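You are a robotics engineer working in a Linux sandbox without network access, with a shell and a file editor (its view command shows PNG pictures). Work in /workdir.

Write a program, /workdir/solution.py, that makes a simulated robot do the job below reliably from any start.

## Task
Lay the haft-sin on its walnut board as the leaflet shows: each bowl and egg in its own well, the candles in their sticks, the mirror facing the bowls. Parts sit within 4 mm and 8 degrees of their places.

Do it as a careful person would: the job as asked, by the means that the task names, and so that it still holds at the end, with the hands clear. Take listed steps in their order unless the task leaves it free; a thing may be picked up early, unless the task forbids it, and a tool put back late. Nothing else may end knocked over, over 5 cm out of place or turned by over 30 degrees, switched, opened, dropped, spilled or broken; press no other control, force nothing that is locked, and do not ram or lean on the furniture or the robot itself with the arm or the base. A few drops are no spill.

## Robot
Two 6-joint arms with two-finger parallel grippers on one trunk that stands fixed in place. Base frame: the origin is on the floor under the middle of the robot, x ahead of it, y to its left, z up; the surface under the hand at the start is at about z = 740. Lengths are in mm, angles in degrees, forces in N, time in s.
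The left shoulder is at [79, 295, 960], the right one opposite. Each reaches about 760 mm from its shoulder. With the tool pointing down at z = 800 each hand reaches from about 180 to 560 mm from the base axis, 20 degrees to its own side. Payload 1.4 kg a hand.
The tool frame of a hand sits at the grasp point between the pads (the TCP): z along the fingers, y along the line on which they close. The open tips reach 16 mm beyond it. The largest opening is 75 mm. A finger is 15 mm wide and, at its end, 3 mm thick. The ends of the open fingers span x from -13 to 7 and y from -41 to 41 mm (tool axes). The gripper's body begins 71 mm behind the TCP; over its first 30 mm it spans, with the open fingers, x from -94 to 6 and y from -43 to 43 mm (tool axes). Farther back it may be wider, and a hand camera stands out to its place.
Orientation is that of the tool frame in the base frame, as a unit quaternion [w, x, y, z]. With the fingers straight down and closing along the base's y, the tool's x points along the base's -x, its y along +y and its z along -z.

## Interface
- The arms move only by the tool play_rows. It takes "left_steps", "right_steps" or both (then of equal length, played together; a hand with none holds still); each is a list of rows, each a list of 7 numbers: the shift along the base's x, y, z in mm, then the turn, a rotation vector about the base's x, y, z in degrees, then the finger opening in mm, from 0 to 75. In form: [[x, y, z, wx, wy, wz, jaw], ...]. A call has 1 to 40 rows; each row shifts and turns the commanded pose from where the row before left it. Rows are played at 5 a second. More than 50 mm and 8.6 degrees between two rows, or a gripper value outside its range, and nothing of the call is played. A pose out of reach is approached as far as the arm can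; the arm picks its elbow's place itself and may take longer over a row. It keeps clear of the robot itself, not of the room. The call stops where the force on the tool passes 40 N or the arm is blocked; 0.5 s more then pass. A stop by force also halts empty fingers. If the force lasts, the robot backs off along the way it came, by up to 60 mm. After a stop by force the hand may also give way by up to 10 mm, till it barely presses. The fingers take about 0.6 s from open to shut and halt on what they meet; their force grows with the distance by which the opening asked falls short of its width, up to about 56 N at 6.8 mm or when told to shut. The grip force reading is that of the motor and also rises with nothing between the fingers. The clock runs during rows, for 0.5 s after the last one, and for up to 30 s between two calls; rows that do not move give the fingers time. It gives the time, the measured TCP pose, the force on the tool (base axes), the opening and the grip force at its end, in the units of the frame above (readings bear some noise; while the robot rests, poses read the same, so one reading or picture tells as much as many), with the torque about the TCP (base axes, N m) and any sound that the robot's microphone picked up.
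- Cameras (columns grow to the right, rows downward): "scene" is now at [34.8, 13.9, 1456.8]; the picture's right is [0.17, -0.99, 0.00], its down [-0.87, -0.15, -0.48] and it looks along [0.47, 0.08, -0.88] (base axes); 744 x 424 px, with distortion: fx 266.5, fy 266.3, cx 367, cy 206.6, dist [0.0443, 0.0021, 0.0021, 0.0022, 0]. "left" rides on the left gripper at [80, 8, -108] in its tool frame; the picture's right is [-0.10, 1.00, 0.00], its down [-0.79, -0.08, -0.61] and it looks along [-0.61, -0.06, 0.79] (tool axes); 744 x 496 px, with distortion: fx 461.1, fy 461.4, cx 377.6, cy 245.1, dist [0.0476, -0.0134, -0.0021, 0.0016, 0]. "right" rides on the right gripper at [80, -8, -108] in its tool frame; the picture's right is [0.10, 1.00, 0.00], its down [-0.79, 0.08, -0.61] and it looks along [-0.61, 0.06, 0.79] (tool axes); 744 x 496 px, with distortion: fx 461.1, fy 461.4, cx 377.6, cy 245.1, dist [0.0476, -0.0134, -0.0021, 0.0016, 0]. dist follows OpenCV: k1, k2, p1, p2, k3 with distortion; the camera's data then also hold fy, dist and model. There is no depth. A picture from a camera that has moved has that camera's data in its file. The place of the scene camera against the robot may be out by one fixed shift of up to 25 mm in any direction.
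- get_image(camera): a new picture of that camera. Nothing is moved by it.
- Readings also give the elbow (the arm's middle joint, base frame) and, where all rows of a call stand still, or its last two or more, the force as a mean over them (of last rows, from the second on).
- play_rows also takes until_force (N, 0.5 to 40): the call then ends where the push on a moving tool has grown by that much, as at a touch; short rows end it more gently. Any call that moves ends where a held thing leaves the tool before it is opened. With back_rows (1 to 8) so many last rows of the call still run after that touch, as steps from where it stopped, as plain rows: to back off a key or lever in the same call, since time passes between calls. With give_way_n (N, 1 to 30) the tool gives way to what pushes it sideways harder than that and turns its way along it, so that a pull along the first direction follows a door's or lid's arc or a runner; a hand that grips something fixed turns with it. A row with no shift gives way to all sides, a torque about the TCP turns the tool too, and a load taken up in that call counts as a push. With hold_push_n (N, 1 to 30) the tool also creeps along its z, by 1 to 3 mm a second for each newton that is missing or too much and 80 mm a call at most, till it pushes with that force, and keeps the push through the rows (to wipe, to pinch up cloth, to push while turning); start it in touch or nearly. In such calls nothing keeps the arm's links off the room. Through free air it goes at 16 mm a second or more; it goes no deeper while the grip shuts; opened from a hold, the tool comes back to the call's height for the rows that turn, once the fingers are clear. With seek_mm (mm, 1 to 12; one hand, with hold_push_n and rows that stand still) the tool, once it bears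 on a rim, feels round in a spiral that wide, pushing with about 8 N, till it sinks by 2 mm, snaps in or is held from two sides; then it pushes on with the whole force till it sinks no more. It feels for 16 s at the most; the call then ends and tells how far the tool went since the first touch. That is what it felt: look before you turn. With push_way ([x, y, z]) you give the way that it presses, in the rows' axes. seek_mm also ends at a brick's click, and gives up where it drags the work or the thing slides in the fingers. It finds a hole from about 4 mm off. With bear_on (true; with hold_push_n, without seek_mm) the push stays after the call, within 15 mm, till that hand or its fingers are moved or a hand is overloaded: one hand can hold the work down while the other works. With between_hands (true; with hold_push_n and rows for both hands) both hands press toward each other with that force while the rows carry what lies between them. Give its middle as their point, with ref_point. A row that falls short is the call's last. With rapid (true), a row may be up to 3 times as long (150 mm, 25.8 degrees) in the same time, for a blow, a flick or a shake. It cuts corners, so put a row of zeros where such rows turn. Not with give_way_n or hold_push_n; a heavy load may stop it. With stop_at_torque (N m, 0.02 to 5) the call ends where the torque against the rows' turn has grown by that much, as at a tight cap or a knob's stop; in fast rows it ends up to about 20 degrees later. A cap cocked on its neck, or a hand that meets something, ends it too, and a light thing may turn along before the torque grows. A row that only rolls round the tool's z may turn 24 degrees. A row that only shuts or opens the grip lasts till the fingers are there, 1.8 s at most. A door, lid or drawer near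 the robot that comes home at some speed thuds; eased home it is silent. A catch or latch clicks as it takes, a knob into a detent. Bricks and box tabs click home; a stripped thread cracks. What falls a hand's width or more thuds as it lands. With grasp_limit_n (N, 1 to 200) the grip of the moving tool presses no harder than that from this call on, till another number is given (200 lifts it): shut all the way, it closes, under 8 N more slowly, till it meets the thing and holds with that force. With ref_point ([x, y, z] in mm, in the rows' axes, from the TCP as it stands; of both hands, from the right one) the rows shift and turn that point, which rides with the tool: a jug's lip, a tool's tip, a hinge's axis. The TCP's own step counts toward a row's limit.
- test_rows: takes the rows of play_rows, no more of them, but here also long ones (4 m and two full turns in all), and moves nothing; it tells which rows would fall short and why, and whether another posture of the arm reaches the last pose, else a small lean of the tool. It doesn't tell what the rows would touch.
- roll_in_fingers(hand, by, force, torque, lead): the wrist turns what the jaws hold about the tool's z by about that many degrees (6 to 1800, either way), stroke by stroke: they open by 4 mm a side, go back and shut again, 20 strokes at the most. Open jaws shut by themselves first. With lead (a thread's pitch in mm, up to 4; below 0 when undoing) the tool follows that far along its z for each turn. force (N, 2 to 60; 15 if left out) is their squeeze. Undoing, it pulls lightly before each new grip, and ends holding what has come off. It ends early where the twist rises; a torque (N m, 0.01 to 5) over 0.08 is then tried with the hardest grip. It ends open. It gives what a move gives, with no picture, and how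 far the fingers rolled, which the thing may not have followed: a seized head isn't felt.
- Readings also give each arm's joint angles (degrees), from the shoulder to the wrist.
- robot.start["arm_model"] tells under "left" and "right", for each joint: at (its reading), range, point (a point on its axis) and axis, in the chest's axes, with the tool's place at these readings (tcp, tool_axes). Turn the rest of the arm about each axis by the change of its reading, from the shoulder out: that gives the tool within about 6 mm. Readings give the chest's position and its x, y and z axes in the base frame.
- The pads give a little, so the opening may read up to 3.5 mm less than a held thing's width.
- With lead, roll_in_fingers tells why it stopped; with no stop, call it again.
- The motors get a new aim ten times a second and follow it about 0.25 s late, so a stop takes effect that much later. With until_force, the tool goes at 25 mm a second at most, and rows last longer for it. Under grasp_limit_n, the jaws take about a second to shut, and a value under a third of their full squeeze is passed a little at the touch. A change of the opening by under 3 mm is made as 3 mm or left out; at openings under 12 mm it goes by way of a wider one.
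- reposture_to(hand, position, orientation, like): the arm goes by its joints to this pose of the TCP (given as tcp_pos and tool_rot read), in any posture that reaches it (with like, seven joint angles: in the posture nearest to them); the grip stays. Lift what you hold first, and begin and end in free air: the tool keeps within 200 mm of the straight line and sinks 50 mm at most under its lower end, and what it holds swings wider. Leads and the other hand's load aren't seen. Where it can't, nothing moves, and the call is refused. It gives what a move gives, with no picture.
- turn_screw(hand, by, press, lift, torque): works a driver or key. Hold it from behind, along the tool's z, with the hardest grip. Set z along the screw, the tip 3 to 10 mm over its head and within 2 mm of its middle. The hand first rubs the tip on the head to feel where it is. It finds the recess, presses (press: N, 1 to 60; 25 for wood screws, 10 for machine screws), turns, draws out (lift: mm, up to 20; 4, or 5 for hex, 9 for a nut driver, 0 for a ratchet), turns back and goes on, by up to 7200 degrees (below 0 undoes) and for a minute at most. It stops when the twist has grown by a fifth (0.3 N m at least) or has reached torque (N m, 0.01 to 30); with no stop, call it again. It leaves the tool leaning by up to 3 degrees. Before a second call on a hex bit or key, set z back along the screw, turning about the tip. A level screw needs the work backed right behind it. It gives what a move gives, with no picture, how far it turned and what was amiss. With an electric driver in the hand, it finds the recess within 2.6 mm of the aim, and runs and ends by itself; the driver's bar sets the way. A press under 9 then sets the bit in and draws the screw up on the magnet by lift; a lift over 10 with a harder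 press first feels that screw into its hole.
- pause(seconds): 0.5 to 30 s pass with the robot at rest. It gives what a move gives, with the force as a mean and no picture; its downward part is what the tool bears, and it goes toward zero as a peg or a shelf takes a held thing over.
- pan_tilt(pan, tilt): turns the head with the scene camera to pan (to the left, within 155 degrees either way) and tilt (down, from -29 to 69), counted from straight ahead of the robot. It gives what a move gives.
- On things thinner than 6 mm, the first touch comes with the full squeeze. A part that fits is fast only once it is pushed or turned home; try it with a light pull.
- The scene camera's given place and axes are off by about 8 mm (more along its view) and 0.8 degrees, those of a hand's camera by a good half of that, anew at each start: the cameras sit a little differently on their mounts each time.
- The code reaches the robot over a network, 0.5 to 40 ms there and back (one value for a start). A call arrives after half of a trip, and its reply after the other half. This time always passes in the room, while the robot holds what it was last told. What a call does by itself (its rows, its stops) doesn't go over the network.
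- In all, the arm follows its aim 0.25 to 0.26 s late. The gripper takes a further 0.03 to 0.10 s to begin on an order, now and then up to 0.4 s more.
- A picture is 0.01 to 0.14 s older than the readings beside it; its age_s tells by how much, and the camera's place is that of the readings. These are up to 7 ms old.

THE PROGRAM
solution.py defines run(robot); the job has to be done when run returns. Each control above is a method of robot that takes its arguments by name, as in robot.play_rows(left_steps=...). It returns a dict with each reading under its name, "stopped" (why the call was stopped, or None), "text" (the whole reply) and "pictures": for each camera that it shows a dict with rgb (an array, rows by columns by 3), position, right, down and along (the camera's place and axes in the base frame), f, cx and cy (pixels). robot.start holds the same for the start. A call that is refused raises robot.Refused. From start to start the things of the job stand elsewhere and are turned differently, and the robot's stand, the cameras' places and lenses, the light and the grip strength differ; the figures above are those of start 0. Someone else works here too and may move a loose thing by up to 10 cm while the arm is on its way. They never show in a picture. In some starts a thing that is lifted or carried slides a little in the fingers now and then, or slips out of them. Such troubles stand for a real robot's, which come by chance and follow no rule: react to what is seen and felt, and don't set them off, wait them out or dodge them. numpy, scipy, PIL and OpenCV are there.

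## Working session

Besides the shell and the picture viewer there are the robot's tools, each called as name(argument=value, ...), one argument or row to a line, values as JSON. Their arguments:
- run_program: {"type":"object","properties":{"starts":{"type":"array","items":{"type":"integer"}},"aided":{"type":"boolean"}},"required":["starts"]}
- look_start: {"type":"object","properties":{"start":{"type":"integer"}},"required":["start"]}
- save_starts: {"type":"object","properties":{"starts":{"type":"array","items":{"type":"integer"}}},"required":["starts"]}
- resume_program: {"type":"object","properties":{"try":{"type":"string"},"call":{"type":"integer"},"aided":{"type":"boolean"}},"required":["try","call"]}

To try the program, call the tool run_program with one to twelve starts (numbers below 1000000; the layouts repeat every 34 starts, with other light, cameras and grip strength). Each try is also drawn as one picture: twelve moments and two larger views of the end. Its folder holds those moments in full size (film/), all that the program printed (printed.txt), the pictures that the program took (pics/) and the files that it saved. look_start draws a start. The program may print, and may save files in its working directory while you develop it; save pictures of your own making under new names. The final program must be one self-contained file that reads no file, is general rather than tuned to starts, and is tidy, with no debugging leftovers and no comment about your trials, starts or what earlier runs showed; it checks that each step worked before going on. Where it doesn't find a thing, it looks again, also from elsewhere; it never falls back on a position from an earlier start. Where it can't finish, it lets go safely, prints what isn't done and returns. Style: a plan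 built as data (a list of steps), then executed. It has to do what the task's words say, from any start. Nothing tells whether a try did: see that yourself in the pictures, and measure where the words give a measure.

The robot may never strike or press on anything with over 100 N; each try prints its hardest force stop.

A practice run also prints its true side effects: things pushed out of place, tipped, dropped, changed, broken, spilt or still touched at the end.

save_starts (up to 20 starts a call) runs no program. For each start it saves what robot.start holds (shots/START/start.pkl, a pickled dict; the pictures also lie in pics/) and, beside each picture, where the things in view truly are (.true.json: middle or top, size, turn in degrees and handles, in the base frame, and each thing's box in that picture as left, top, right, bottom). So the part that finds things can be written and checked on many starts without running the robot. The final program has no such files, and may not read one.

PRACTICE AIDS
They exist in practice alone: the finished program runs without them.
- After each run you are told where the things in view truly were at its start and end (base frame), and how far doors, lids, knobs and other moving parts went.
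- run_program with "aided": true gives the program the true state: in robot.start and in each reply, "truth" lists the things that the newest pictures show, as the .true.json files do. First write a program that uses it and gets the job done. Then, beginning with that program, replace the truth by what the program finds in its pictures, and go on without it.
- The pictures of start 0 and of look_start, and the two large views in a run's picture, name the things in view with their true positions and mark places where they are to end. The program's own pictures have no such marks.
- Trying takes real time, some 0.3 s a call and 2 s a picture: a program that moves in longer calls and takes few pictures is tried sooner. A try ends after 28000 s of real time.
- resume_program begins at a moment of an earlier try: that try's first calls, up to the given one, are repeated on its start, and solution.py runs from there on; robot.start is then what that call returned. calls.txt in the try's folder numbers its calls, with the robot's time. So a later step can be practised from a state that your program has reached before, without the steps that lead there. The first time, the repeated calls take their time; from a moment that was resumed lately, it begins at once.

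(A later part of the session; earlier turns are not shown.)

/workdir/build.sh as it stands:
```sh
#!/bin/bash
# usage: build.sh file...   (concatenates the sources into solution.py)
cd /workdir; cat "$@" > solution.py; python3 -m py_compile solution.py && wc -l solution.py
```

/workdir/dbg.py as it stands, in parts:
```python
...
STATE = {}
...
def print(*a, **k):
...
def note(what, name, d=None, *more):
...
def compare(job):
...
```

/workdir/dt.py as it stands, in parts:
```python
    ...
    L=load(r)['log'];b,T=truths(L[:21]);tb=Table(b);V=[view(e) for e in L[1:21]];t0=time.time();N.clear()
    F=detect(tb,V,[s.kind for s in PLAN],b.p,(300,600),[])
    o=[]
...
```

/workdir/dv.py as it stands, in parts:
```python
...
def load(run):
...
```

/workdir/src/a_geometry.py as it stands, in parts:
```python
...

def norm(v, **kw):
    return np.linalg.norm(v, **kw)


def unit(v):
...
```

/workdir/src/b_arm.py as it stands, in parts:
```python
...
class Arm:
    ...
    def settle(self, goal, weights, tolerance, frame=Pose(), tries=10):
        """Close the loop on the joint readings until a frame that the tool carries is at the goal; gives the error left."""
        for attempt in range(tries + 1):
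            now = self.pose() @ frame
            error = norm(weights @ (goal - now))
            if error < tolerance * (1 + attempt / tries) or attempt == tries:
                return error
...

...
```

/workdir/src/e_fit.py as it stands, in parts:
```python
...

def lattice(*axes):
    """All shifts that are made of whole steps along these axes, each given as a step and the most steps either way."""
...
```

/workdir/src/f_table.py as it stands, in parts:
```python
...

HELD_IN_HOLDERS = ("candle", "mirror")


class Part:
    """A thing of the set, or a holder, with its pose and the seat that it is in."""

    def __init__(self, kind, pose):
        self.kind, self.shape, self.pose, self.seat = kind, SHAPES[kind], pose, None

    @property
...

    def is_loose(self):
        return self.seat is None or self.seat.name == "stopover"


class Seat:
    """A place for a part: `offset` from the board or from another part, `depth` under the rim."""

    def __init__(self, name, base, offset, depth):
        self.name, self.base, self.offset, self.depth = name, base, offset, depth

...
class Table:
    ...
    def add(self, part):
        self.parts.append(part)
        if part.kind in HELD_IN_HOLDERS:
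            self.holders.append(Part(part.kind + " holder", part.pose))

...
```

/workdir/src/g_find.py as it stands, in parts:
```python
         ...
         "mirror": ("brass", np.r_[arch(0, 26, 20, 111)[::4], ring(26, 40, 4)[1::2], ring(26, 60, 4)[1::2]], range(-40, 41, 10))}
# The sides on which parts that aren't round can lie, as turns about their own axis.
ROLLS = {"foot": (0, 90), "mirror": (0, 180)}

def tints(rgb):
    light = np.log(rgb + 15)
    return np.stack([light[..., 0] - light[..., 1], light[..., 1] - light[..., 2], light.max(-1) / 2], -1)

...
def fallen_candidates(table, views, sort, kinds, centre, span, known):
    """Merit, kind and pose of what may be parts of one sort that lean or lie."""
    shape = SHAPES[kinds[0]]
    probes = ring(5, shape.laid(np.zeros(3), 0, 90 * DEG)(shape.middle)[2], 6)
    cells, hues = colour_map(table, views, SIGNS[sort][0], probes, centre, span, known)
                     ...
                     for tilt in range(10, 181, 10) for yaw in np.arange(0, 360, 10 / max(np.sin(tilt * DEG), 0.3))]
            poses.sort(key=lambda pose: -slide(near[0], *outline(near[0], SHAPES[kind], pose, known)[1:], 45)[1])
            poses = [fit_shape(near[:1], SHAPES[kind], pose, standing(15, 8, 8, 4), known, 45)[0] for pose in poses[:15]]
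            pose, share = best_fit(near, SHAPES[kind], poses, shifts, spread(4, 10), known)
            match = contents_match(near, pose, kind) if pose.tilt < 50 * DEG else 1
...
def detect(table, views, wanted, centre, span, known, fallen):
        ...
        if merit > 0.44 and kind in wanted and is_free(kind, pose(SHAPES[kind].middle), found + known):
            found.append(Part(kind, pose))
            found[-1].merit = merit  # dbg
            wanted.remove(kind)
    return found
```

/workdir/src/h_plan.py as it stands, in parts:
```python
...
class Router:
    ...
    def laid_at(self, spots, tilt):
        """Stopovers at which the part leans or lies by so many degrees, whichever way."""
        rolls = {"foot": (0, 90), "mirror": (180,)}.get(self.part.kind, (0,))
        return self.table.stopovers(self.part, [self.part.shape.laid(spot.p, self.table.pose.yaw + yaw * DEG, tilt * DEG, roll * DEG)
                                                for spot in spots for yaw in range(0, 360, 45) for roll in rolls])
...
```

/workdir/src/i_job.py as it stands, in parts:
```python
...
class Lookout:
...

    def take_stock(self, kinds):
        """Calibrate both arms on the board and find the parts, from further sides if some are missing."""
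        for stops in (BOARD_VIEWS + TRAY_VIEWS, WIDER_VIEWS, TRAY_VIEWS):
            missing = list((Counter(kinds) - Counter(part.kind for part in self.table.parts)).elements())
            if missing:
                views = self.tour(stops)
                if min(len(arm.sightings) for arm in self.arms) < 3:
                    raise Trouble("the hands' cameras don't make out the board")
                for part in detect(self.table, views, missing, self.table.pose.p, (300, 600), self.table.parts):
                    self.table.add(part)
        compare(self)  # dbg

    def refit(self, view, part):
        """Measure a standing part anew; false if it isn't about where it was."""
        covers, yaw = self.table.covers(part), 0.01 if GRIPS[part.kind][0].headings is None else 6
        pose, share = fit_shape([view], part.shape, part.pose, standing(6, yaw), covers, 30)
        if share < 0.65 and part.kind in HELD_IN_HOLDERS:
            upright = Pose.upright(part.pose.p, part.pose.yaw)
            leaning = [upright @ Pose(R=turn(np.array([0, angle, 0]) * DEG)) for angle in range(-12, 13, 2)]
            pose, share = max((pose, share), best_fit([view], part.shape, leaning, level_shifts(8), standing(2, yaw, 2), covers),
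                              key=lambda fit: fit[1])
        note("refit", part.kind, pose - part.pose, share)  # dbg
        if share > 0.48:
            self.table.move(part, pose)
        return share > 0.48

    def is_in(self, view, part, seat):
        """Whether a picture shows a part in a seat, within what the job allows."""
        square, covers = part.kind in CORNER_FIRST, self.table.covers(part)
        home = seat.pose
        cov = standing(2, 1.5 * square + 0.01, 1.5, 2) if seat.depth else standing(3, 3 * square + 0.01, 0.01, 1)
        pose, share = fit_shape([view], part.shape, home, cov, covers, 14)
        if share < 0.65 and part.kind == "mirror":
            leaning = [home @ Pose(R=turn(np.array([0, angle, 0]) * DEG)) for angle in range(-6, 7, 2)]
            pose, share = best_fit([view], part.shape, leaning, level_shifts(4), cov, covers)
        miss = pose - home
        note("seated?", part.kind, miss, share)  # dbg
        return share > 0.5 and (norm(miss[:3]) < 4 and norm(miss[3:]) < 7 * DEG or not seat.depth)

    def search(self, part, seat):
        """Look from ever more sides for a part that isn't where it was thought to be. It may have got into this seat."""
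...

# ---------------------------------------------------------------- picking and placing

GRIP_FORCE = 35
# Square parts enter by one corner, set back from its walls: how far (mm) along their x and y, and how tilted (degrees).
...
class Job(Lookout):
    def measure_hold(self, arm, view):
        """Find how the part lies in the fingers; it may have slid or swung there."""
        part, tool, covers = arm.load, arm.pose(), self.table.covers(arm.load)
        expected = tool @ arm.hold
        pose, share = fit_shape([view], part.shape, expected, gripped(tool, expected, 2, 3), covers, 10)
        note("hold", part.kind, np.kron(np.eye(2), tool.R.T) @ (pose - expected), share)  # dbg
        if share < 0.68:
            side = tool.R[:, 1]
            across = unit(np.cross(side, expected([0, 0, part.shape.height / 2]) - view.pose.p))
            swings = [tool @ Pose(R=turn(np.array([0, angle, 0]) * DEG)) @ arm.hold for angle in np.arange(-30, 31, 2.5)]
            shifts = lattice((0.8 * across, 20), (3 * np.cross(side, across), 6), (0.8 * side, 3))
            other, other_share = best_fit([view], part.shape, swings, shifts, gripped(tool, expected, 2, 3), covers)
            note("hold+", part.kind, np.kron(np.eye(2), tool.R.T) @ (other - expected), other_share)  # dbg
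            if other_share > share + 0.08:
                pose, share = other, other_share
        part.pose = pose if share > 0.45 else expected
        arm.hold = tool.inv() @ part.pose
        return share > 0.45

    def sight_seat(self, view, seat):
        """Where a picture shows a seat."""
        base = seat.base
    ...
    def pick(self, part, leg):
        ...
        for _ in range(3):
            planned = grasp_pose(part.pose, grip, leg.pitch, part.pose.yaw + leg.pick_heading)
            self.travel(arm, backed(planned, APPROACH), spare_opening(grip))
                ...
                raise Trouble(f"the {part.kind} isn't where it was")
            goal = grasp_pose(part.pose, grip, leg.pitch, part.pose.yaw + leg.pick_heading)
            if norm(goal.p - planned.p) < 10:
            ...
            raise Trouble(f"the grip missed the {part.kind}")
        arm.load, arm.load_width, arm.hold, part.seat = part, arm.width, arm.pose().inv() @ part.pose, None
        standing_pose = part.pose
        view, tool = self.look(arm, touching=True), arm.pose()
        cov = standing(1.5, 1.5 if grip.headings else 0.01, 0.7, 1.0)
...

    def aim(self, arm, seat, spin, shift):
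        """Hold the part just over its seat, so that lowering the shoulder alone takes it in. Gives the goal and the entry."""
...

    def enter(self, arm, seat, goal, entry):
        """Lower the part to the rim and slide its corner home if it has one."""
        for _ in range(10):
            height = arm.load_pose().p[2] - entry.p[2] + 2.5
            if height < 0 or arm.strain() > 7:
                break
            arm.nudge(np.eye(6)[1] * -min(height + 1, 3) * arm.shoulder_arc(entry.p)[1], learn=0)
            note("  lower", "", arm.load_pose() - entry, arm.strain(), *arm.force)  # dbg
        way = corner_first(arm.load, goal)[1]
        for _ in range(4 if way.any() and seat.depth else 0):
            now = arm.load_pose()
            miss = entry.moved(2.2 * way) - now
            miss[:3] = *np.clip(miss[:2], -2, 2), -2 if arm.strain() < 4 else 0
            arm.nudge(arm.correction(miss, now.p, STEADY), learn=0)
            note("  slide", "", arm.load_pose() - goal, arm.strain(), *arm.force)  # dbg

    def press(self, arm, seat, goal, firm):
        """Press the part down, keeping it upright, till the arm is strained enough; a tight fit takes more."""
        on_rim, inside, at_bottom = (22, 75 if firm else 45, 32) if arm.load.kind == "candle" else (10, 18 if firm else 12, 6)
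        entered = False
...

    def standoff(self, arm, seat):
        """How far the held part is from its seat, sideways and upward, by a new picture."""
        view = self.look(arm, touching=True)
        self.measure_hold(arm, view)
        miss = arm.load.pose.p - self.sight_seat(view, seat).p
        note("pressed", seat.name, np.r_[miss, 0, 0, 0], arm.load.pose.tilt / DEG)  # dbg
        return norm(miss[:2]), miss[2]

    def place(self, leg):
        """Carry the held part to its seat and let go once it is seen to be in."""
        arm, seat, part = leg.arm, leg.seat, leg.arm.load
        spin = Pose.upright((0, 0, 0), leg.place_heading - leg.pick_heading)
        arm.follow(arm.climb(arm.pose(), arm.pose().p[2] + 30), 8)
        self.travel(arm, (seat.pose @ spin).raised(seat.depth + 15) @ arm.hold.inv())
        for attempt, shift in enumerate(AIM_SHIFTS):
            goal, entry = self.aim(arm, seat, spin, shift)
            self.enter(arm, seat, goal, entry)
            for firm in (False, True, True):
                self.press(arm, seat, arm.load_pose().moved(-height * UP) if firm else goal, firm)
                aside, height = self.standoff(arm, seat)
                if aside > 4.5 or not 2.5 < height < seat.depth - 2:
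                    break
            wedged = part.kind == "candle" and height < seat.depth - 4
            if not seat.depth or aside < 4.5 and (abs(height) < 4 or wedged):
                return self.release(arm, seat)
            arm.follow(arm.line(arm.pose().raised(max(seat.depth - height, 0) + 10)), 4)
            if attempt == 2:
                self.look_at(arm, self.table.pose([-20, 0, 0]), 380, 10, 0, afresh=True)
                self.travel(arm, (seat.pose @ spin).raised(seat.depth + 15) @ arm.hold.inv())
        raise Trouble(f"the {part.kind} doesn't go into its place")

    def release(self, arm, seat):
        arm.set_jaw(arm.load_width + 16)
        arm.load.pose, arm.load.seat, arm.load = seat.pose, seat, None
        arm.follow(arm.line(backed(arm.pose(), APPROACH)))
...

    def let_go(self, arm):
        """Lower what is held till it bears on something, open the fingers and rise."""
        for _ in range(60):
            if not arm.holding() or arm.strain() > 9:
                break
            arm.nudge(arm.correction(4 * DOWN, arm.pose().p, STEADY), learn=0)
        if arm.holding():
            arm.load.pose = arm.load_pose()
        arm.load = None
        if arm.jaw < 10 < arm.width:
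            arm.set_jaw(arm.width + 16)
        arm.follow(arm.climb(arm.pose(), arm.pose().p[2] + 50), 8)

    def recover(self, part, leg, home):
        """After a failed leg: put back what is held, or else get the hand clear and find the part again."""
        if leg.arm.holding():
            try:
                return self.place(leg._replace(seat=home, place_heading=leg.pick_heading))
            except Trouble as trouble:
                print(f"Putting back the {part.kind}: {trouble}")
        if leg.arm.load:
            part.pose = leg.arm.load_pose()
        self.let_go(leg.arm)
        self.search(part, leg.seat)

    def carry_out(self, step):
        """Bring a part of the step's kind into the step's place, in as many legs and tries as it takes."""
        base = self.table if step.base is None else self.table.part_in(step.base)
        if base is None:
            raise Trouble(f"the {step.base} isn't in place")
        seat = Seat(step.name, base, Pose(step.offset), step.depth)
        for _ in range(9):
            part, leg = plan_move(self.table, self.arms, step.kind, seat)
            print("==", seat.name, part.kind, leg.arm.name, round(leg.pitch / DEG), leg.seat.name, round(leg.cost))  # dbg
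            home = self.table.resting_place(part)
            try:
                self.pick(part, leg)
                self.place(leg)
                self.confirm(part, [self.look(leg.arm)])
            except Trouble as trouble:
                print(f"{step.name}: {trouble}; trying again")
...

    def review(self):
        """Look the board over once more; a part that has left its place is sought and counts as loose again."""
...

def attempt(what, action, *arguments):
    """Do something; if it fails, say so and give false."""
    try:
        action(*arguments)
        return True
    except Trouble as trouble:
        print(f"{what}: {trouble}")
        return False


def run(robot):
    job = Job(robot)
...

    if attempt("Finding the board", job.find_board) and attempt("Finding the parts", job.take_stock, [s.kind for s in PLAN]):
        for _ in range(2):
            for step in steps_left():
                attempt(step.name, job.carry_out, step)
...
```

```bash
cd /workdir; export OMP_NUM_THREADS=1; python3 - <<'E'
def sub(f,a,b):
    s=open(f).read(); assert s.count(a)==1,(f,a,s.count(a)); open(f,'w').write(s.replace(a,b))
def cut(f,a,b,new):
    s=open(f).read(); i=s.index(a); j=s.index(b,i); open(f,'w').write(s[:i]+new+s[j:])
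f='src/e_fit.py'
sub(f,'''def lattice(''','''def leaning_fit(view, shape, pose, reach, others, upright_fit):
    """If a shape that leans explains the picture clearly better than a poor upright fit, that fit; else the upright one."""
    if upright_fit[1] > 0.75:
        return upright_fit
    base = Pose.upright(pose.p, pose.yaw)
    poses = [base @ Pose(R=turn(angle * DEG * way)) for angle in range(2, 17, 2) for way in ring(1, 0, 12)]
    poses = [tipped.raised(pose.p[2] - tipped(shape.points)[:, 2].min()) for tipped in poses]
    fit = best_fit([view], shape, poses, level_shifts(reach), standing(2, 3, 2, 1), others)
    return fit if fit[1] > upright_fit[1] + 0.08 else upright_fit


def lattice(''')
f='src/f_table.py'
sub(f,'''    def __init__(self, kind, pose):
        self.kind, self.shape, self.pose, self.seat = kind, SHAPES[kind], pose, None
''','''    def __init__(self, kind, pose, merit=1.0):
        self.kind, self.shape, self.pose, self.merit, self.seat = kind, SHAPES[kind], pose, merit, None
''')
sub(f,'''    def is_loose(self):
        return self.seat is None or self.seat.name == "stopover"
''','''    def is_loose(self):
        return self.seat is None or self.seat.name == "stopover"

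    def doubt(self, shift, yaw, tilt, height):
        """Covariance of its pose at rest, for a fit; one that leans or lies is less certain."""
        if self.pose.tilt > 6 * DEG:
            return standing(shift, 5, 5, 2)
        return standing(shift, yaw if self.kind in ROLLS else 0.01, tilt, height)
''')
sub(f,'''HELD_IN_HOLDERS = ("candle", "mirror")
''','''HELD_IN_HOLDERS = ("candle", "mirror")
# The parts that aren't round, and the sides on which they can lie, as turns about their own axis.
ROLLS = {"foot": (0, 90), "mirror": (0, 180)}
''')
sub(f,'''        if part.kind in HELD_IN_HOLDERS:
            self.holders''','''        if part.kind in HELD_IN_HOLDERS and part.pose.tilt < 20 * DEG and not self.holder_of(part):
            self.holders''')
f='src/g_find.py'
cut(f,"# The sides on which parts","\n\ndef tints","")
sub(f,'''            found.append(Part(kind, pose))
            found[-1].merit = merit  # dbg
''','''            found.append(Part(kind, pose, merit))
''')
sub(f,'''    shape = SHAPES[kinds[0]]
    probes''','''    shape, covers = SHAPES[kinds[0]], known + [Part("board", table.pose)]
    probes''')
sub(f,"SHAPES[kind], pose, known)[1:], 45)","SHAPES[kind], pose, covers)[1:], 45)")
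sub(f,"standing(15, 8, 8, 4), known, 45)","standing(15, 8, 8, 4), covers, 45)")
sub(f,"shifts, spread(4, 10), known)","shifts, spread(4, 10), covers)")
f='src/i_job.py'
cut(f,"    def take_stock(","\n\n# ---------------------------------------------------------------- picking",'''    def take_stock(self, kinds):
        """Calibrate both arms on the board and find the parts of these kinds, from further sides if some are missing."""
        for stops in (BOARD_VIEWS * (not self.table.parts) + TRAY_VIEWS + REVIEW_VIEWS * bool(self.table.parts), WIDER_VIEWS):
            missing = list((Counter(kinds) - Counter(part.kind for part in self.table.parts)).elements())
            if missing:
                views = self.tour(stops)
                if min(len(arm.sightings) for arm in self.arms) < 3:
                    raise Trouble("the hands' cameras don't make out the board")
                known = self.table.parts
                for part in detect(self.table, views, missing, self.table.pose.p, (300, 600), known, bool(known)):
                    self.table.add(part)
        compare(self)  # dbg

    def refit(self, view, part):
        """Measure a part at rest anew; false if it isn't about where it was."""
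        covers = self.table.covers(part)
        pose, share = measure(view, part.shape, part.pose, part.doubt(6, 6, 0.01, 0.3), covers, 30)
        if part.kind in HELD_IN_HOLDERS and part.pose.tilt < 20 * DEG:
            pose, share = leaning_fit(view, part.shape, part.pose, 8, covers, (pose, share))
        note("refit", part.kind, pose - part.pose, share)  # dbg
        if share > 0.48:
            self.table.move(part, pose)
        return share > 0.48

    def is_in(self, view, part, seat):
        """Whether a picture shows a part in a seat, within what the job allows. If so, its place there is noted."""
        covers, home = self.table.covers(part), seat.pose
        cov = standing(2 if seat.depth else 3, 2 if part.kind in ROLLS else 0.01, 1.5, 2 if seat.depth else 1)
        pose, share = leaning_fit(view, part.shape, home, 5, covers, measure(view, part.shape, home, cov, covers, 14))
        miss = pose - home
        note("seated?", part.kind, miss, share)  # dbg
        if share < 0.5 or norm(miss[3:]) > 7 * DEG or seat.depth and norm(miss[:3]) > 4:
            return False
        if view.on_board:
            pose = measure(view, part.shape, home, standing(1.5, 2 if part.kind in ROLLS else 0.01), covers, 14)[0]
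        part.pose, part.seat = pose if view.on_board else home, seat
        return True

    def search(self, part, seat):
        """Look from ever more sides for a part that isn't where it was. It may have fallen over, or got into this seat."""
        spot, views, part.seat = self.table.grounded(part.middle[:2]), [], None
        known = [other for other in self.table.parts if other is not part]
        for stance in SEARCH_VIEWS:
            views.append(self.look_at(self.nearer_arm(spot), spot, *stance))
            if seat.depth and norm((seat.pose.p - spot)[:2]) < 40 and self.is_in(views[-1], part, seat):
                return
            for found in detect(self.table, views[-3:], [part.kind], spot, (170, 170), known, True):
                spot = self.table.grounded(found.middle[:2])
                print("FOUND", part.kind, found.middle - self.table.pose.p, found.pose.tilt / DEG, found.merit)  # dbg
                if len(views) > 1 and found.merit > 0.72 - 0.06 * len(views):
                    return self.table.move(part, found.pose)
        self.table.parts.remove(part)
        self.take_stock([other.kind for other in known] + [part.kind])
''')
cut(f,"    def measure_hold(","    def sight_seat",'''    def measure_hold(self, arm, view):
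        """Find how the part lies in the fingers; it may have slid or swung there."""
        part, tool, covers = arm.load, arm.pose(), self.table.covers(arm.load)
        first, last = tool @ arm.first_hold, tool @ arm.hold
        cov = gripped(tool, first, 2, 3)
        pose, share = measure(view, part.shape, first, cov, covers, 10, last)
        note("hold", part.kind, np.kron(np.eye(2), tool.R.T) @ (pose - first), share)  # dbg
        if share < 0.8:
            side = tool.R[:, 1]
            across = unit(np.cross(side, last(part.shape.middle) - view.pose.p))
            swings = [tool @ Pose(R=turn(np.array([0, angle, 0]) * DEG)) @ arm.hold for angle in np.arange(-30, 31, 2.5)]
            shifts = lattice((0.8 * across, 20), (3 * np.cross(side, across), 6), (0.8 * side, 3))
            other, other_share = best_fit([view], part.shape, swings, shifts, cov, covers)
            note("hold+", part.kind, np.kron(np.eye(2), tool.R.T) @ (other - first), other_share)  # dbg
            if other_share > max(share + 0.08, 0.45):
                pose, share, arm.first_hold = other, other_share, tool.inv() @ other
        part.pose = pose if share > 0.45 else last
        arm.hold = tool.inv() @ part.pose
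        return share > 0.45

''')
sub(f,"planned = grasp_pose(part.pose, grip, leg.pitch, part.pose.yaw + leg.pick_heading)","planned = grasp_pose(part.pose, grip, leg.pitch, leg.pick_heading)")
sub(f,"goal = grasp_pose(part.pose, grip, leg.pitch, part.pose.yaw + leg.pick_heading)","goal = grasp_pose(part.pose, grip, leg.pitch, leg.pick_heading)")
cut(f,"        standing_pose = part.pose\n","    def aim(",'''        lying, cov = part.pose, part.doubt(1.5, 1.5, 0.7, 1.0)
        view, tool = self.look(arm, touching=True), arm.pose()
        pose, share = measure(view, part.shape, lying, cov, self.table.covers(part), 8)
        note("gripped", part.kind, np.kron(np.eye(2), tool.R.T) @ (pose - lying), share)  # dbg
        arm.hold = arm.first_hold = tool.inv() @ (pose if share > 0.4 else lying)
        if lying.p[2] < TRAY_Z + 5 and lying.tilt < 6 * DEG and part.kind not in HELD_IN_HOLDERS:
            self.table.vacated.append(lying)

''')
sub(f,"arm.load, arm.load_width, arm.hold, part.seat = part, arm.width, arm.pose().inv() @ part.pose, None",
"arm.load, arm.load_width, part.seat = part, arm.width, None\n        arm.hold = arm.first_hold = arm.pose().inv() @ part.pose")
sub(f,'(22, 75 if firm else 45, 32) if arm.load.kind','(22, 80 if firm else 55, 52) if arm.load.kind')
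cut(f,"    def standoff(","    def release(",'''    def standoff(self, arm, seat):
        """How far the held part is from its seat, sideways and upward, and how much it leans, by a new picture."""
        view = self.look(arm, touching=True)
        self.measure_hold(arm, view)
        miss = arm.load.pose.p - self.sight_seat(view, seat).p
        note("pressed", seat.name, np.r_[miss, 0, 0, 0], arm.load.pose.tilt / DEG)  # dbg
        return norm(miss[:2]), miss[2], arm.load.pose.tilt

    def place(self, leg, lift):
        """Lift the held part by so much, carry it to its seat and let go once it is seen to be in."""
        arm, seat, part = leg.arm, leg.seat, leg.arm.load
        spin = Pose.upright((0, 0, 0), leg.place_heading - leg.pick_heading)
        arm.follow(arm.climb(arm.pose(), arm.pose().p[2] + lift), 8)
        for attempt, shift in enumerate(AIM_SHIFTS):
            if attempt == 3:
                self.look_at(arm, self.table.pose([-20, 0, 0]), 380, 10, 0, afresh=True)
            if attempt in (0, 3):
                self.travel(arm, (seat.pose @ spin).raised(seat.depth + 15) @ arm.hold.inv())
            goal, entry = self.aim(arm, seat, spin, shift)
            self.press(arm, seat, self.enter(arm, seat, goal, entry), False)
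            if not seat.depth:
                return self.release(arm, seat)
            for firm in (True, True, False):
                aside, height, tilt = self.standoff(arm, seat)
                if not firm or aside > 4.5 or not (1.5 if part.kind == "candle" else 2.5) < height < seat.depth - 2:
                    break
                self.press(arm, seat, Pose.upright(arm.load.pose.p - height * UP, arm.load.pose.yaw), True)
            wedged = part.kind == "candle" and height < seat.depth - 4
            if aside < 4.5 and (abs(height) < 4 and tilt < 6 * DEG or wedged):
                return self.release(arm, seat)
            arm.follow(arm.line(arm.pose().raised(max(seat.depth - height, 0) + 10)), 4)
        raise Trouble(f"the {part.kind} doesn't go into its place")

''')
cut(f,"    def enter(","    def press(",'''    def enter(self, arm, seat, goal, entry):
        """Lower the part to the rim and slide its corner home if it has one. Gives the pose to press it toward."""
        for _ in range(10):
            height = arm.load_pose().p[2] - entry.p[2] + 2.5
            if height < 0 or arm.strain() > 7:
                break
            arm.nudge(np.eye(6)[1] * -min(height + 1, 3) * arm.shoulder_arc(entry.p)[1], learn=0)
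            note("  lower", "", arm.load_pose() - entry, arm.strain(), *arm.force)  # dbg
        way = corner_first(arm.load, goal)[1] * (seat.depth > 0)
        for _ in range(4 if way.any() else 0):
            now = arm.load_pose()
            miss = entry.moved(2.2 * way) - now
            miss[:3] = *np.clip(miss[:2], -2, 2), -2 if arm.strain() < 4 else 0
            arm.nudge(arm.correction(miss, now.p, STEADY), learn=0)
            note("  slide", "", arm.load_pose() - goal, arm.strain(), *arm.force)  # dbg
        return goal.moved(0.7 * way)

''')
cut(f,"    def let_go(","    def review(",'''    def let_go(self, arm):
        """Lower what is held till it bears on something, open the fingers and rise."""
        try:
            for _ in range(80):
                if not arm.holding() or arm.strain() > 9:
                    break
                arm.nudge(arm.correction(4 * DOWN, arm.pose().p, STEADY), learn=0)
        finally:
            if arm.load:
                arm.load.pose, arm.load = arm.load_pose(), None
            if arm.jaw < 10:
                arm.set_jaw(arm.width + 16 * (arm.width > 10))
        arm.follow(arm.climb(arm.pose(), arm.pose().p[2] + 50), 8)

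    def recover(self, part, leg, home):
        """After a failed leg: put back what is held, or else get the hand clear; then find the part again."""
        if leg.arm.holding():
            attempt(f"Putting back the {part.kind}", self.place, leg._replace(seat=home, place_heading=leg.pick_heading), 10)
        attempt("Letting go", self.let_go, leg.arm)
        self.search(part, leg.seat if part.seat is None else home)

    def carry_out(self, step):
        """Bring a part of the step's kind into the step's place, in as many legs and tries as it takes."""
        base = self.table if step.base is None else self.table.part_in(step.base)
        if base is None:
            raise Trouble(f"the {step.base} isn't in place")
        seat = Seat(step.name, base, Pose(step.offset), step.depth)
        for _ in range(12):
            part, leg = plan_move(self.table, self.arms, step.kind, seat)
            print("==", seat.name, part.kind, leg.arm.name, round(leg.pitch / DEG), leg.grip, leg.seat.name, round(leg.seat.pose.tilt / DEG), round(leg.cost))  # dbg
            home = self.table.resting_place(part)
            try:
                self.pick(part, leg)
                self.place(leg, 14 + max(home.depth, 8 * (part.pose.p[2] > TRAY_Z + 5)))
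                if leg.seat.pose.tilt > 6 * DEG:
                    self.search(part, leg.seat)
                else:
                    self.confirm(part, [self.look(leg.arm)])
            except Trouble as trouble:
                print(f"{step.name}: {trouble}; trying again")
                self.recover(part, leg, home)
            if self.table.part_in(step.name):
                return
        raise Trouble("too many tries have failed")

''')
cut(f,"def attempt(what","def run(","")
sub(f,'''    if attempt("Finding the board", job.find_board) and attempt("Finding the parts", job.take_stock, [s.kind for s in PLAN]):
        for _ in range(2):
''','''    if attempt("Finding the board", job.find_board):
        for _ in range(3):
            attempt("Finding the parts", job.take_stock, [step.kind for step in PLAN])
''')
s=open(f).read();s=s.replace("for attempt, shift in enumerate(AIM_SHIFTS)","for count, shift in enumerate(AIM_SHIFTS)").replace("if attempt == 3","if count == 3").replace("if attempt in (0, 3)","if count in (0, 3)");open(f,'w').write(s+'\n')
sub('src/a_geometry.py','''def norm(v''','''def attempt(what, action, *arguments):
    """Do something; if it fails, say so and give false."""
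    try:
        action(*arguments)
        return True
    except Trouble as trouble:
        print(f"{what}: {trouble}")
        return False


def norm(v''')
s=open('src/b_arm.py').read();s=s.replace("for attempt in range(tries + 1)","for count in range(tries + 1)").replace("(1 + attempt / tries) or attempt == tries","(1 + count / tries) or count == tries");open('src/b_arm.py','w').write(s)
s=open('src/h_plan.py').read();s=s.replace('''        rolls = {"foot": (0, 90), "mirror": (180,)}.get(self.part.kind, (0,))
''','''        rolls = (180,) if self.part.kind == "mirror" else ROLLS.get(self.part.kind, (0,))
''');open('src/h_plan.py','w').write(s)
E
sed -i "s/detect(tb,V,\[s.kind for s in PLAN\],b.p,(300,600),\[\])/detect(tb,V,[s.kind for s in PLAN],b.p,(300,600),[],False)/" dt.py
(python3 plantest.py 0 2 > v/p0.txt 2>&1 &); python3 plantest.py 1 2 > v/p1.txt 2>&1; sleep 5; cat v/p0.txt v/p1.txt | cut -c1-250
```

```text
0 pin:r25@-72,80 foo:r40 mir:r45 | 32 37 37 32 75 75 32 32 76 77 16 32 36 32 32 32 7s
2 foo:r20@-38,-80 foo:l30 pin:r15@0,-246 yel:r15@-17,-389 mir:r65'  | 32 37 32 15 75 75 17 15 32 32 32 32 32 32 34 33 32 5s
4 foo:r20@-38,-80 foo:l30 pin:r15@2,-236 mir:r55'[Se50] | 32 37 32 15 75 75 16 32 40 51 36 32 32 32 49 32 32 5s
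6 foo:r30'@-38,80 foo:r30 mir:r30 pin:r15@-72,-0 pin:l30 | 32 37 32 15 75 75 34 32 51 32 32 15 32 32 32 32 32 7s
8 mir:r15 | 32 37 32 75 75 32 32 51 76 32 32 65 43 43 32 6s
10 mir:r25 | 32 37 32 75 75 32 32 54 32 32 32 34 32 32 32 6s
12 mir:r40 pin:r15@-72,0 pin:l35 | 32 37 32 75 75 32 32 54 32 32 15 32 35 33 33 32 7s
14 mir:r35 pin:r15@-72,0 pin:l35 | 32 37 32 75 75 32 32 51 32 32 16 32 34 34 36 32 7s
16 foo:r25'[Se49] mir:r30 pin:r15@-72,0 pin:l35 | 32 37 32 75 75 32 32 51 47 32 15 32 52 52 49 32 8s
18 foo:r20@-38,-80 foo:l15 yel:r15@25,-232 pin:r15@35,-388 mir:r65'[Se51] pin:r15@-72,-80 pin:l15 | 32 37 32 15 75 75 15 15 37 32 51 32 32 15 32 34 32 32 32 7s
20 mir:r35 pin:r15@-72,-0 pin:l30 | 32 37 32 75 75 32 33 51 32 32 15 32 36 34 32 32 5s
22 mir:r35 pin:r15@-72,-80 pin:l35 | 32 37 32 75 75 32 34 157 67 32 34 32 52 171 48 32 7s
24 foo:r30'@-72,0 foo:l30 can:l60'[Pe45] yel:r15@19,-248 pin:r15@1,-403 mir:r65' pin:r15@-72,-80 pin:l15 | 32 37 32 15 75 75 15 15 32 34 54 32 32 15 32 61 58 59 32 6s
26 foo:r20@-38,-80 foo:l30 yel:r15@33,-235 pin:r15@51,-390 mir:r65' pin:r15@-72,-80 pin:l15  | 32 37 32 15 75 75 15 15 33 32 32 32 32 15 32 34 32 32 6s
28 mir:r15 | 32 37 32 75 75 32 32 51 76 41 32 33 43 43 32 6s
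30 mir:r35 | 32 37 32 75 75 32 32 51 74 60 32 33 43 43 32 7s
32 mir:r25 | 32 32 32 75 75 32 32 49 32 32 32 34 44 48 32 5s
[ 22.79 345.8    0.07]
1 mir:r45 | 32 37 32 75 75 32 38 39 32 39 32 33 32 32 32 5s
3 foo:r15@-38,-80 foo:l25 mir:r55' | 32 37 32 15 75 75 32 32 51 32 32 32 34 32 32 32 5s
5 foo:r35'@-72,80 foo:l25 mir:r55'  | 32 37 32 15 75 75 32 34 32 32 37 32 34 32 32 5s
7 mir:r35 pin:r15@-72,-80 pin:l35 | 32 37 32 75 75 32 36 51 43 32 22 32 40 34 32 32 7s
9 foo:r30'@-72,80 foo:l35 mir:r50 pin:r15@-72,-0 pin:l35 | 32 37 32 15 75 75 35 34 51 32 32 15 32 34 32 32 32 6s
11 mir:r30 pin:r15@-72,-80 pin:l35 | 32 37 32 75 75 32 33 54 43 32 15 32 33 32 32 32 7s
13 yel:r15@2,-391 foo:r35 mir:r35 sam:l10@-72,80 sam:r45 pin:r15@-72,0 pin:l35 | 32 37 37 32 75 75 32 32 48 32 15 32 15 32 34 32 32 32 8s
15 mir:r45 | 32 37 32 75 75 32 32 51 32 32 32 34 39 34 32 7s
17 mir:r30 pin:r15@-72,0 pin:l35 | 32 37 32 75 75 32 32 49 44 32 15 32 44 50 49 32 8s
19 mir:r50' pin:r15@-72,0 pin:l35 | 32 37 32 75 75 32 32 51 32 32 15 32 34 32 32 32 6s
21 mir:r45 | 32 37 32 75 75 32 32 51 43 32 32 33 32 32 32 6s
23 mir:r45 | 32 37 32 75 75 32 32 51 66 32 32 45 48 48 32 6s
25  mir:r35 pin:r15@-72,0 pin:l30 | 32 37 32 75 32 32 51 32 32 15 32 39 48 34 32 6s
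27 mir:r30 pin:r5@-72,-80 pin:l15 | 32 37 33 75 146 32 39 76 76 32 18 32 54 45 48 32 8s
29 mir:r20 | 32 37 32 75 75 32 32 51 74 40 32 46 43 38 32 6s
31 mir:r35 pin:r15@-72,0 pin:l30 | 32 37 32 75 75 32 36 54 32 32 15 32 43 171 33 32 7s
33 mir:r25 | 32 37 32 75 75 32 32 51 41 32 32 34 44 32 32 5s
[ 22.79 358.97   0.06]
```

```bash
cd /workdir; sed -i 's/self.search(part, leg.seat if part.seat is None else home)/self.search(part, leg.seat)/' src/i_job.py
cat > drop.py <<'E'

_place = Job.place
DROPPED = Counter()
def place(self, leg, lift):
    arm, part = leg.arm, leg.arm.load
    if 'rng' not in STATE: STATE['rng'] = np.random.default_rng(int(abs(self.robot.start['left_tcp_pos'][0]) * 10))
    rng = STATE['rng']
    if not DROPPED[id(part)] and leg.seat.name != 'stopover':
        DROPPED[id(part)] += 1
        if rng.random() < DROP_RATE:
            arm.follow(arm.climb(arm.pose(), arm.pose().p[2] + lift), 8)
            spin = Pose.upright((0, 0, 0), leg.place_heading - leg.pick_heading)
            path, gaps = plan_path(self.table, arm, (leg.seat.pose @ spin).raised(leg.seat.depth + 15) @ arm.hold.inv(), arm.width)
            k = rng.integers(len(path) // 6, len(path) - 1)
            arm.follow(path[:k + 1], np.clip(1.2 * gaps[:k + 1], 10, 45))
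            tilt = rng.choice([0, 0, 15, 30]) * rng.choice([-1, 1])
            goal = arm.pose().raised(12 * (tilt != 0)) @ Pose(R=turn(np.array([0, tilt * DEG, 0])))
            if arm.room(arm.solve(goal.p, goal.R)) > 1 and self.table.clearance(goal, 75, self.table.obstacles(part)) > 5: arm.follow(arm.line(goal), 10)
            print('DROP: ', part.kind, arm.load_pose().p - self.table.pose.p, tilt)
            arm.play([], arm.width + 14, 4)
            raise Trouble('dropped on purpose')
    return _place(self, leg, lift)
Job.place = place
DROP_RATE = 0.4
E
./build.sh src/*.py dbg.py drop.py
```

```text
2037 solution.py
```

run_program(
  starts=[110,102],
  aided=true,
)

```text
start 110: the program ran to its end; ended at 1618 s after 882 calls; force stops 0; side effects: none; picture: runs/021_start110/film.png
truly, at the start (base frame, mm): walnut haft-sin board middle [359.0, -14.0, 751.0], turned -91.0 degrees; garlic bowl middle [286.0, 275.0, 772.0], turned -93.0 degrees; sumac bowl middle [375.0, 391.0, 764.0], turned -93.0 degrees; coin bowl middle [466.0, 264.0, 766.0], turned -97.0 degrees; oleaster bowl middle [291.0, 361.0, 768.0], turned -93.0 degrees; apple bowl middle [366.0, 236.0, 779.0], turned -93.0 degrees; sprout bowl middle [455.0, 351.0, 774.0], turned -93.0 degrees; pudding bowl middle [371.0, 313.0, 762.0], turned -93.0 degrees; pink painted egg ornament middle [288.0, -380.0, 776.0], turned -88.0 degrees; brass candlestick middle [362.0, -249.0, 778.0], turned -88.0 degrees; red candle middle [442.0, -244.0, 786.0], turned -88.0 degrees; yellow painted egg ornament middle [285.0, -280.0, 776.0], turned -88.0 degrees; brass candlestick middle [347.0, -396.0, 778.0], turned 100.0 degrees; red candle middle [447.0, -404.0, 786.0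], turned -88.0 degrees; brass mirror foot middle [364.0, -327.0, 756.0], turned -88.0 degrees; arched mirror middle [457.0, -324.0, 801.0], turned -88.0 degrees
truly, at the end (base frame, mm): walnut haft-sin board middle [360.0, -14.0, 751.0], turned -91.0 degrees; garlic bowl middle [290.0, 108.0, 782.0], turned -147.0 degrees; sumac bowl middle [289.0, 28.0, 774.0], turned -147.0 degrees; coin bowl middle [287.0, -53.0, 776.0], turned -149.0 degrees; oleaster bowl middle [285.0, -131.0, 778.0], turned -45.0 degrees; apple bowl middle [365.0, 66.0, 789.0], turned -49.0 degrees; sprout bowl middle [363.0, -14.0, 784.0], turned -146.0 degrees; pudding bowl middle [362.0, -93.0, 772.0], turned -165.0 degrees; pink painted egg ornament middle [367.0, 128.0, 786.0], turned 11.0 degrees; brass candlestick middle [441.0, 96.0, 788.0], turned -54.0 degrees; red candle middle [447.0, -242.0, 787.0], turned -84.0 degrees; yellow painted egg ornament middle [352.0, -390.0, 762.0], turned -80.0 degrees; brass candlestick middle [434.0, -269.0, 761.0], turned -104.0 degrees; red candle middle [441.0, 96.0, 848.0], turned -38.0 degrees; brass mirror foot middle [443.0, -15.0, 766.0], turned -91.0 degrees; arched mirror middle [341.0, -315.0, 748.0], turned -96.0 degrees
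ing again
mirror: the mirror can't be reached
DROP:  samanu [-66.5  95.7  23.8] 0
samanu: dropped on purpose; trying again
DROP:  pink egg [ -3.6 145.7  19.9] 15
pink egg: dropped on purpose; trying again
DROP:  yellow egg [ -23.3 -184.6   30.3] -15
yellow egg: dropped on purpose; trying again
yellow egg: there is no free way; trying again
yellow egg: there is no free way; trying again
yellow egg: there is no free way; trying again
yellow egg: there is no free way; trying again
yellow egg: there is no free way; trying again
yellow egg: there is no free way; trying again
yellow egg: there is no free way; trying again
yellow egg: there is no free way; trying again
yellow egg: there is no free way; trying again
yellow egg: there is no free way; trying again
yellow egg: too many tries have failed
DROP:  senjed [-47.7 182.2  47.2] 0
senjed: dropped on purpose; trying again
DROP:  sumac [-28.1 236.4  11.9] 30
sumac: dropped on purpose; trying again
right stick: the stick can't be reached
right candle: the right stick isn't in place
mirror: the mirror can't be reached
yellow egg: there is no free way; trying again
yellow egg: there is no free way; trying again
yellow egg: there is no free way; trying again
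yellow egg: there is no free way; trying again
yellow egg: there is no free way; trying again
yellow egg: there is no free way; trying again
yellow egg: there is no free way; trying again
yellow egg: there is no free way; trying again
yellow egg: there is no free way; trying again
yellow egg: there is no free way; trying again
yellow egg: there is no free way; trying again
yellow egg: there is no free way; trying again
yellow egg: too many tries have failed
right stick: the stick can't be reached
right candle: the right stick isn't in place
mirror: the mirror can't be reached
yellow egg: there is no free way; trying again
yellow egg: there is no free way; trying again
yellow egg: there is no free way; trying again
yellow egg: there is no free way; trying again
yellow egg: there is no free way; trying again
yellow egg: there is no free way; trying again
yellow egg: there is no free way; trying again
yellow egg: there is no free way; trying again
yellow egg: there is no free way; trying again
yellow egg: there is no free way; trying again
yellow egg: there is no free way; trying again
yellow egg: there is no free way; trying again
yellow egg: too many tries have failed
Not done: right stick, right candle, mirror, yellow egg
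calls 882 pics 247 time 1618.2 cpu 371

start 102: the program ran to its end; ended at 1038 s after 633 calls; force stops 0; side effects: none; picture: runs/021_start102/film.png
truly, at the start (base frame, mm): walnut haft-sin board middle [420.0, 90.0, 751.0], turned -90.0 degrees; garlic bowl middle [328.0, 362.0, 772.0], turned -81.0 degrees; sumac bowl middle [391.0, 494.0, 764.0], turned -81.0 degrees; coin bowl middle [490.0, 387.0, 766.0], turned -81.0 degrees; oleaster bowl middle [315.0, 447.0, 768.0], turned -81.0 degrees; apple bowl middle [415.0, 340.0, 779.0], turned -81.0 degrees; sprout bowl middle [473.0, 492.0, 774.0], turned -104.0 degrees; pudding bowl middle [403.0, 417.0, 762.0], turned -81.0 degrees; pink painted egg ornament middle [322.0, -264.0, 776.0], turned -92.0 degrees; brass candlestick middle [405.0, -139.0, 778.0], turned -92.0 degrees; red candle middle [485.0, -140.0, 786.0], turned -92.0 degrees; yellow painted egg ornament middle [326.0, -164.0, 776.0], turned -92.0 degrees; brass candlestick middle [399.0, -295.0, 778.0], turned -92.0 degrees; red candle middle [479.0, -300.0, 786.0], turned -92.0 degrees; brass mirror foot middle [422.0, -213.0, 756.0], turned -56.0 degrees; arched mirror middle [495.0, -221.0, 801.0], turned -92.0 degrees
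truly, at the end (base frame, mm): walnut haft-sin board middle [420.0, 90.0, 751.0], turned -90.0 degrees; garlic bowl middle [348.0, 210.0, 782.0], turned -100.0 degrees; sumac bowl middle [348.0, 130.0, 774.0], turned -152.0 degrees; coin bowl middle [348.0, 50.0, 776.0], turned -143.0 degrees; oleaster bowl middle [349.0, -31.0, 778.0], turned -159.0 degrees; apple bowl middle [425.0, 169.0, 789.0], turned -48.0 degrees; sprout bowl middle [425.0, 89.0, 784.0], turned -167.0 degrees; pudding bowl middle [424.0, 11.0, 772.0], turned -178.0 degrees; pink painted egg ornament middle [266.0, -74.0, 757.0], turned -141.0 degrees; brass candlestick middle [499.0, 202.0, 788.0], turned -53.0 degrees; red candle middle [499.0, 202.0, 848.0], turned -59.0 degrees; yellow painted egg ornament middle [423.0, -53.0, 786.0], turned -64.0 degrees; brass candlestick middle [381.0, -271.0, 761.0], turned 103.0 degrees; red candle middle [479.0, -300.0, 786.0], turned -92.0 degrees; brass mirror foot middle [503.0, 91.0, 766.0], turned 90.0 degrees; arched mirror middle [504.0, 92.0, 819.0], turned -90.0 degrees
DROP:  stick [  -7.3 -304.2   25.8] -15
right stick: dropped on purpose; trying again
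right stick: the pink egg isn't where it was; trying again
right stick: there is no free way
foot: the pink egg isn't where it was; trying again
foot: there is no free way
right candle: the right stick isn't in place
mirror: the foot isn't in place
DROP:  apple [ 3.1 79.9 14.6] 0
apple: dropped on purpose; trying again
pink egg: the pink egg isn't where it was; trying again
pink egg: there is no free way
garlic: the garlic isn't where it was; trying again
right stick: the stick can't be reached
right candle: the right stick isn't in place
DROP:  mirror [ 81.3 -37.7  30.6] -30
mirror: dropped on purpose; trying again
pink egg: the pink egg isn't where it was; trying again
pink egg: there is no free way
right stick: the pink egg isn't where it was; trying again
right stick: there is no free way
right candle: the right stick isn't in place
pink egg: the pink egg isn't where it was; trying again
pink egg: there is no free way
Not done: right stick, right candle, pink egg
calls 633 pics 146 time 1037.8 cpu 94
```

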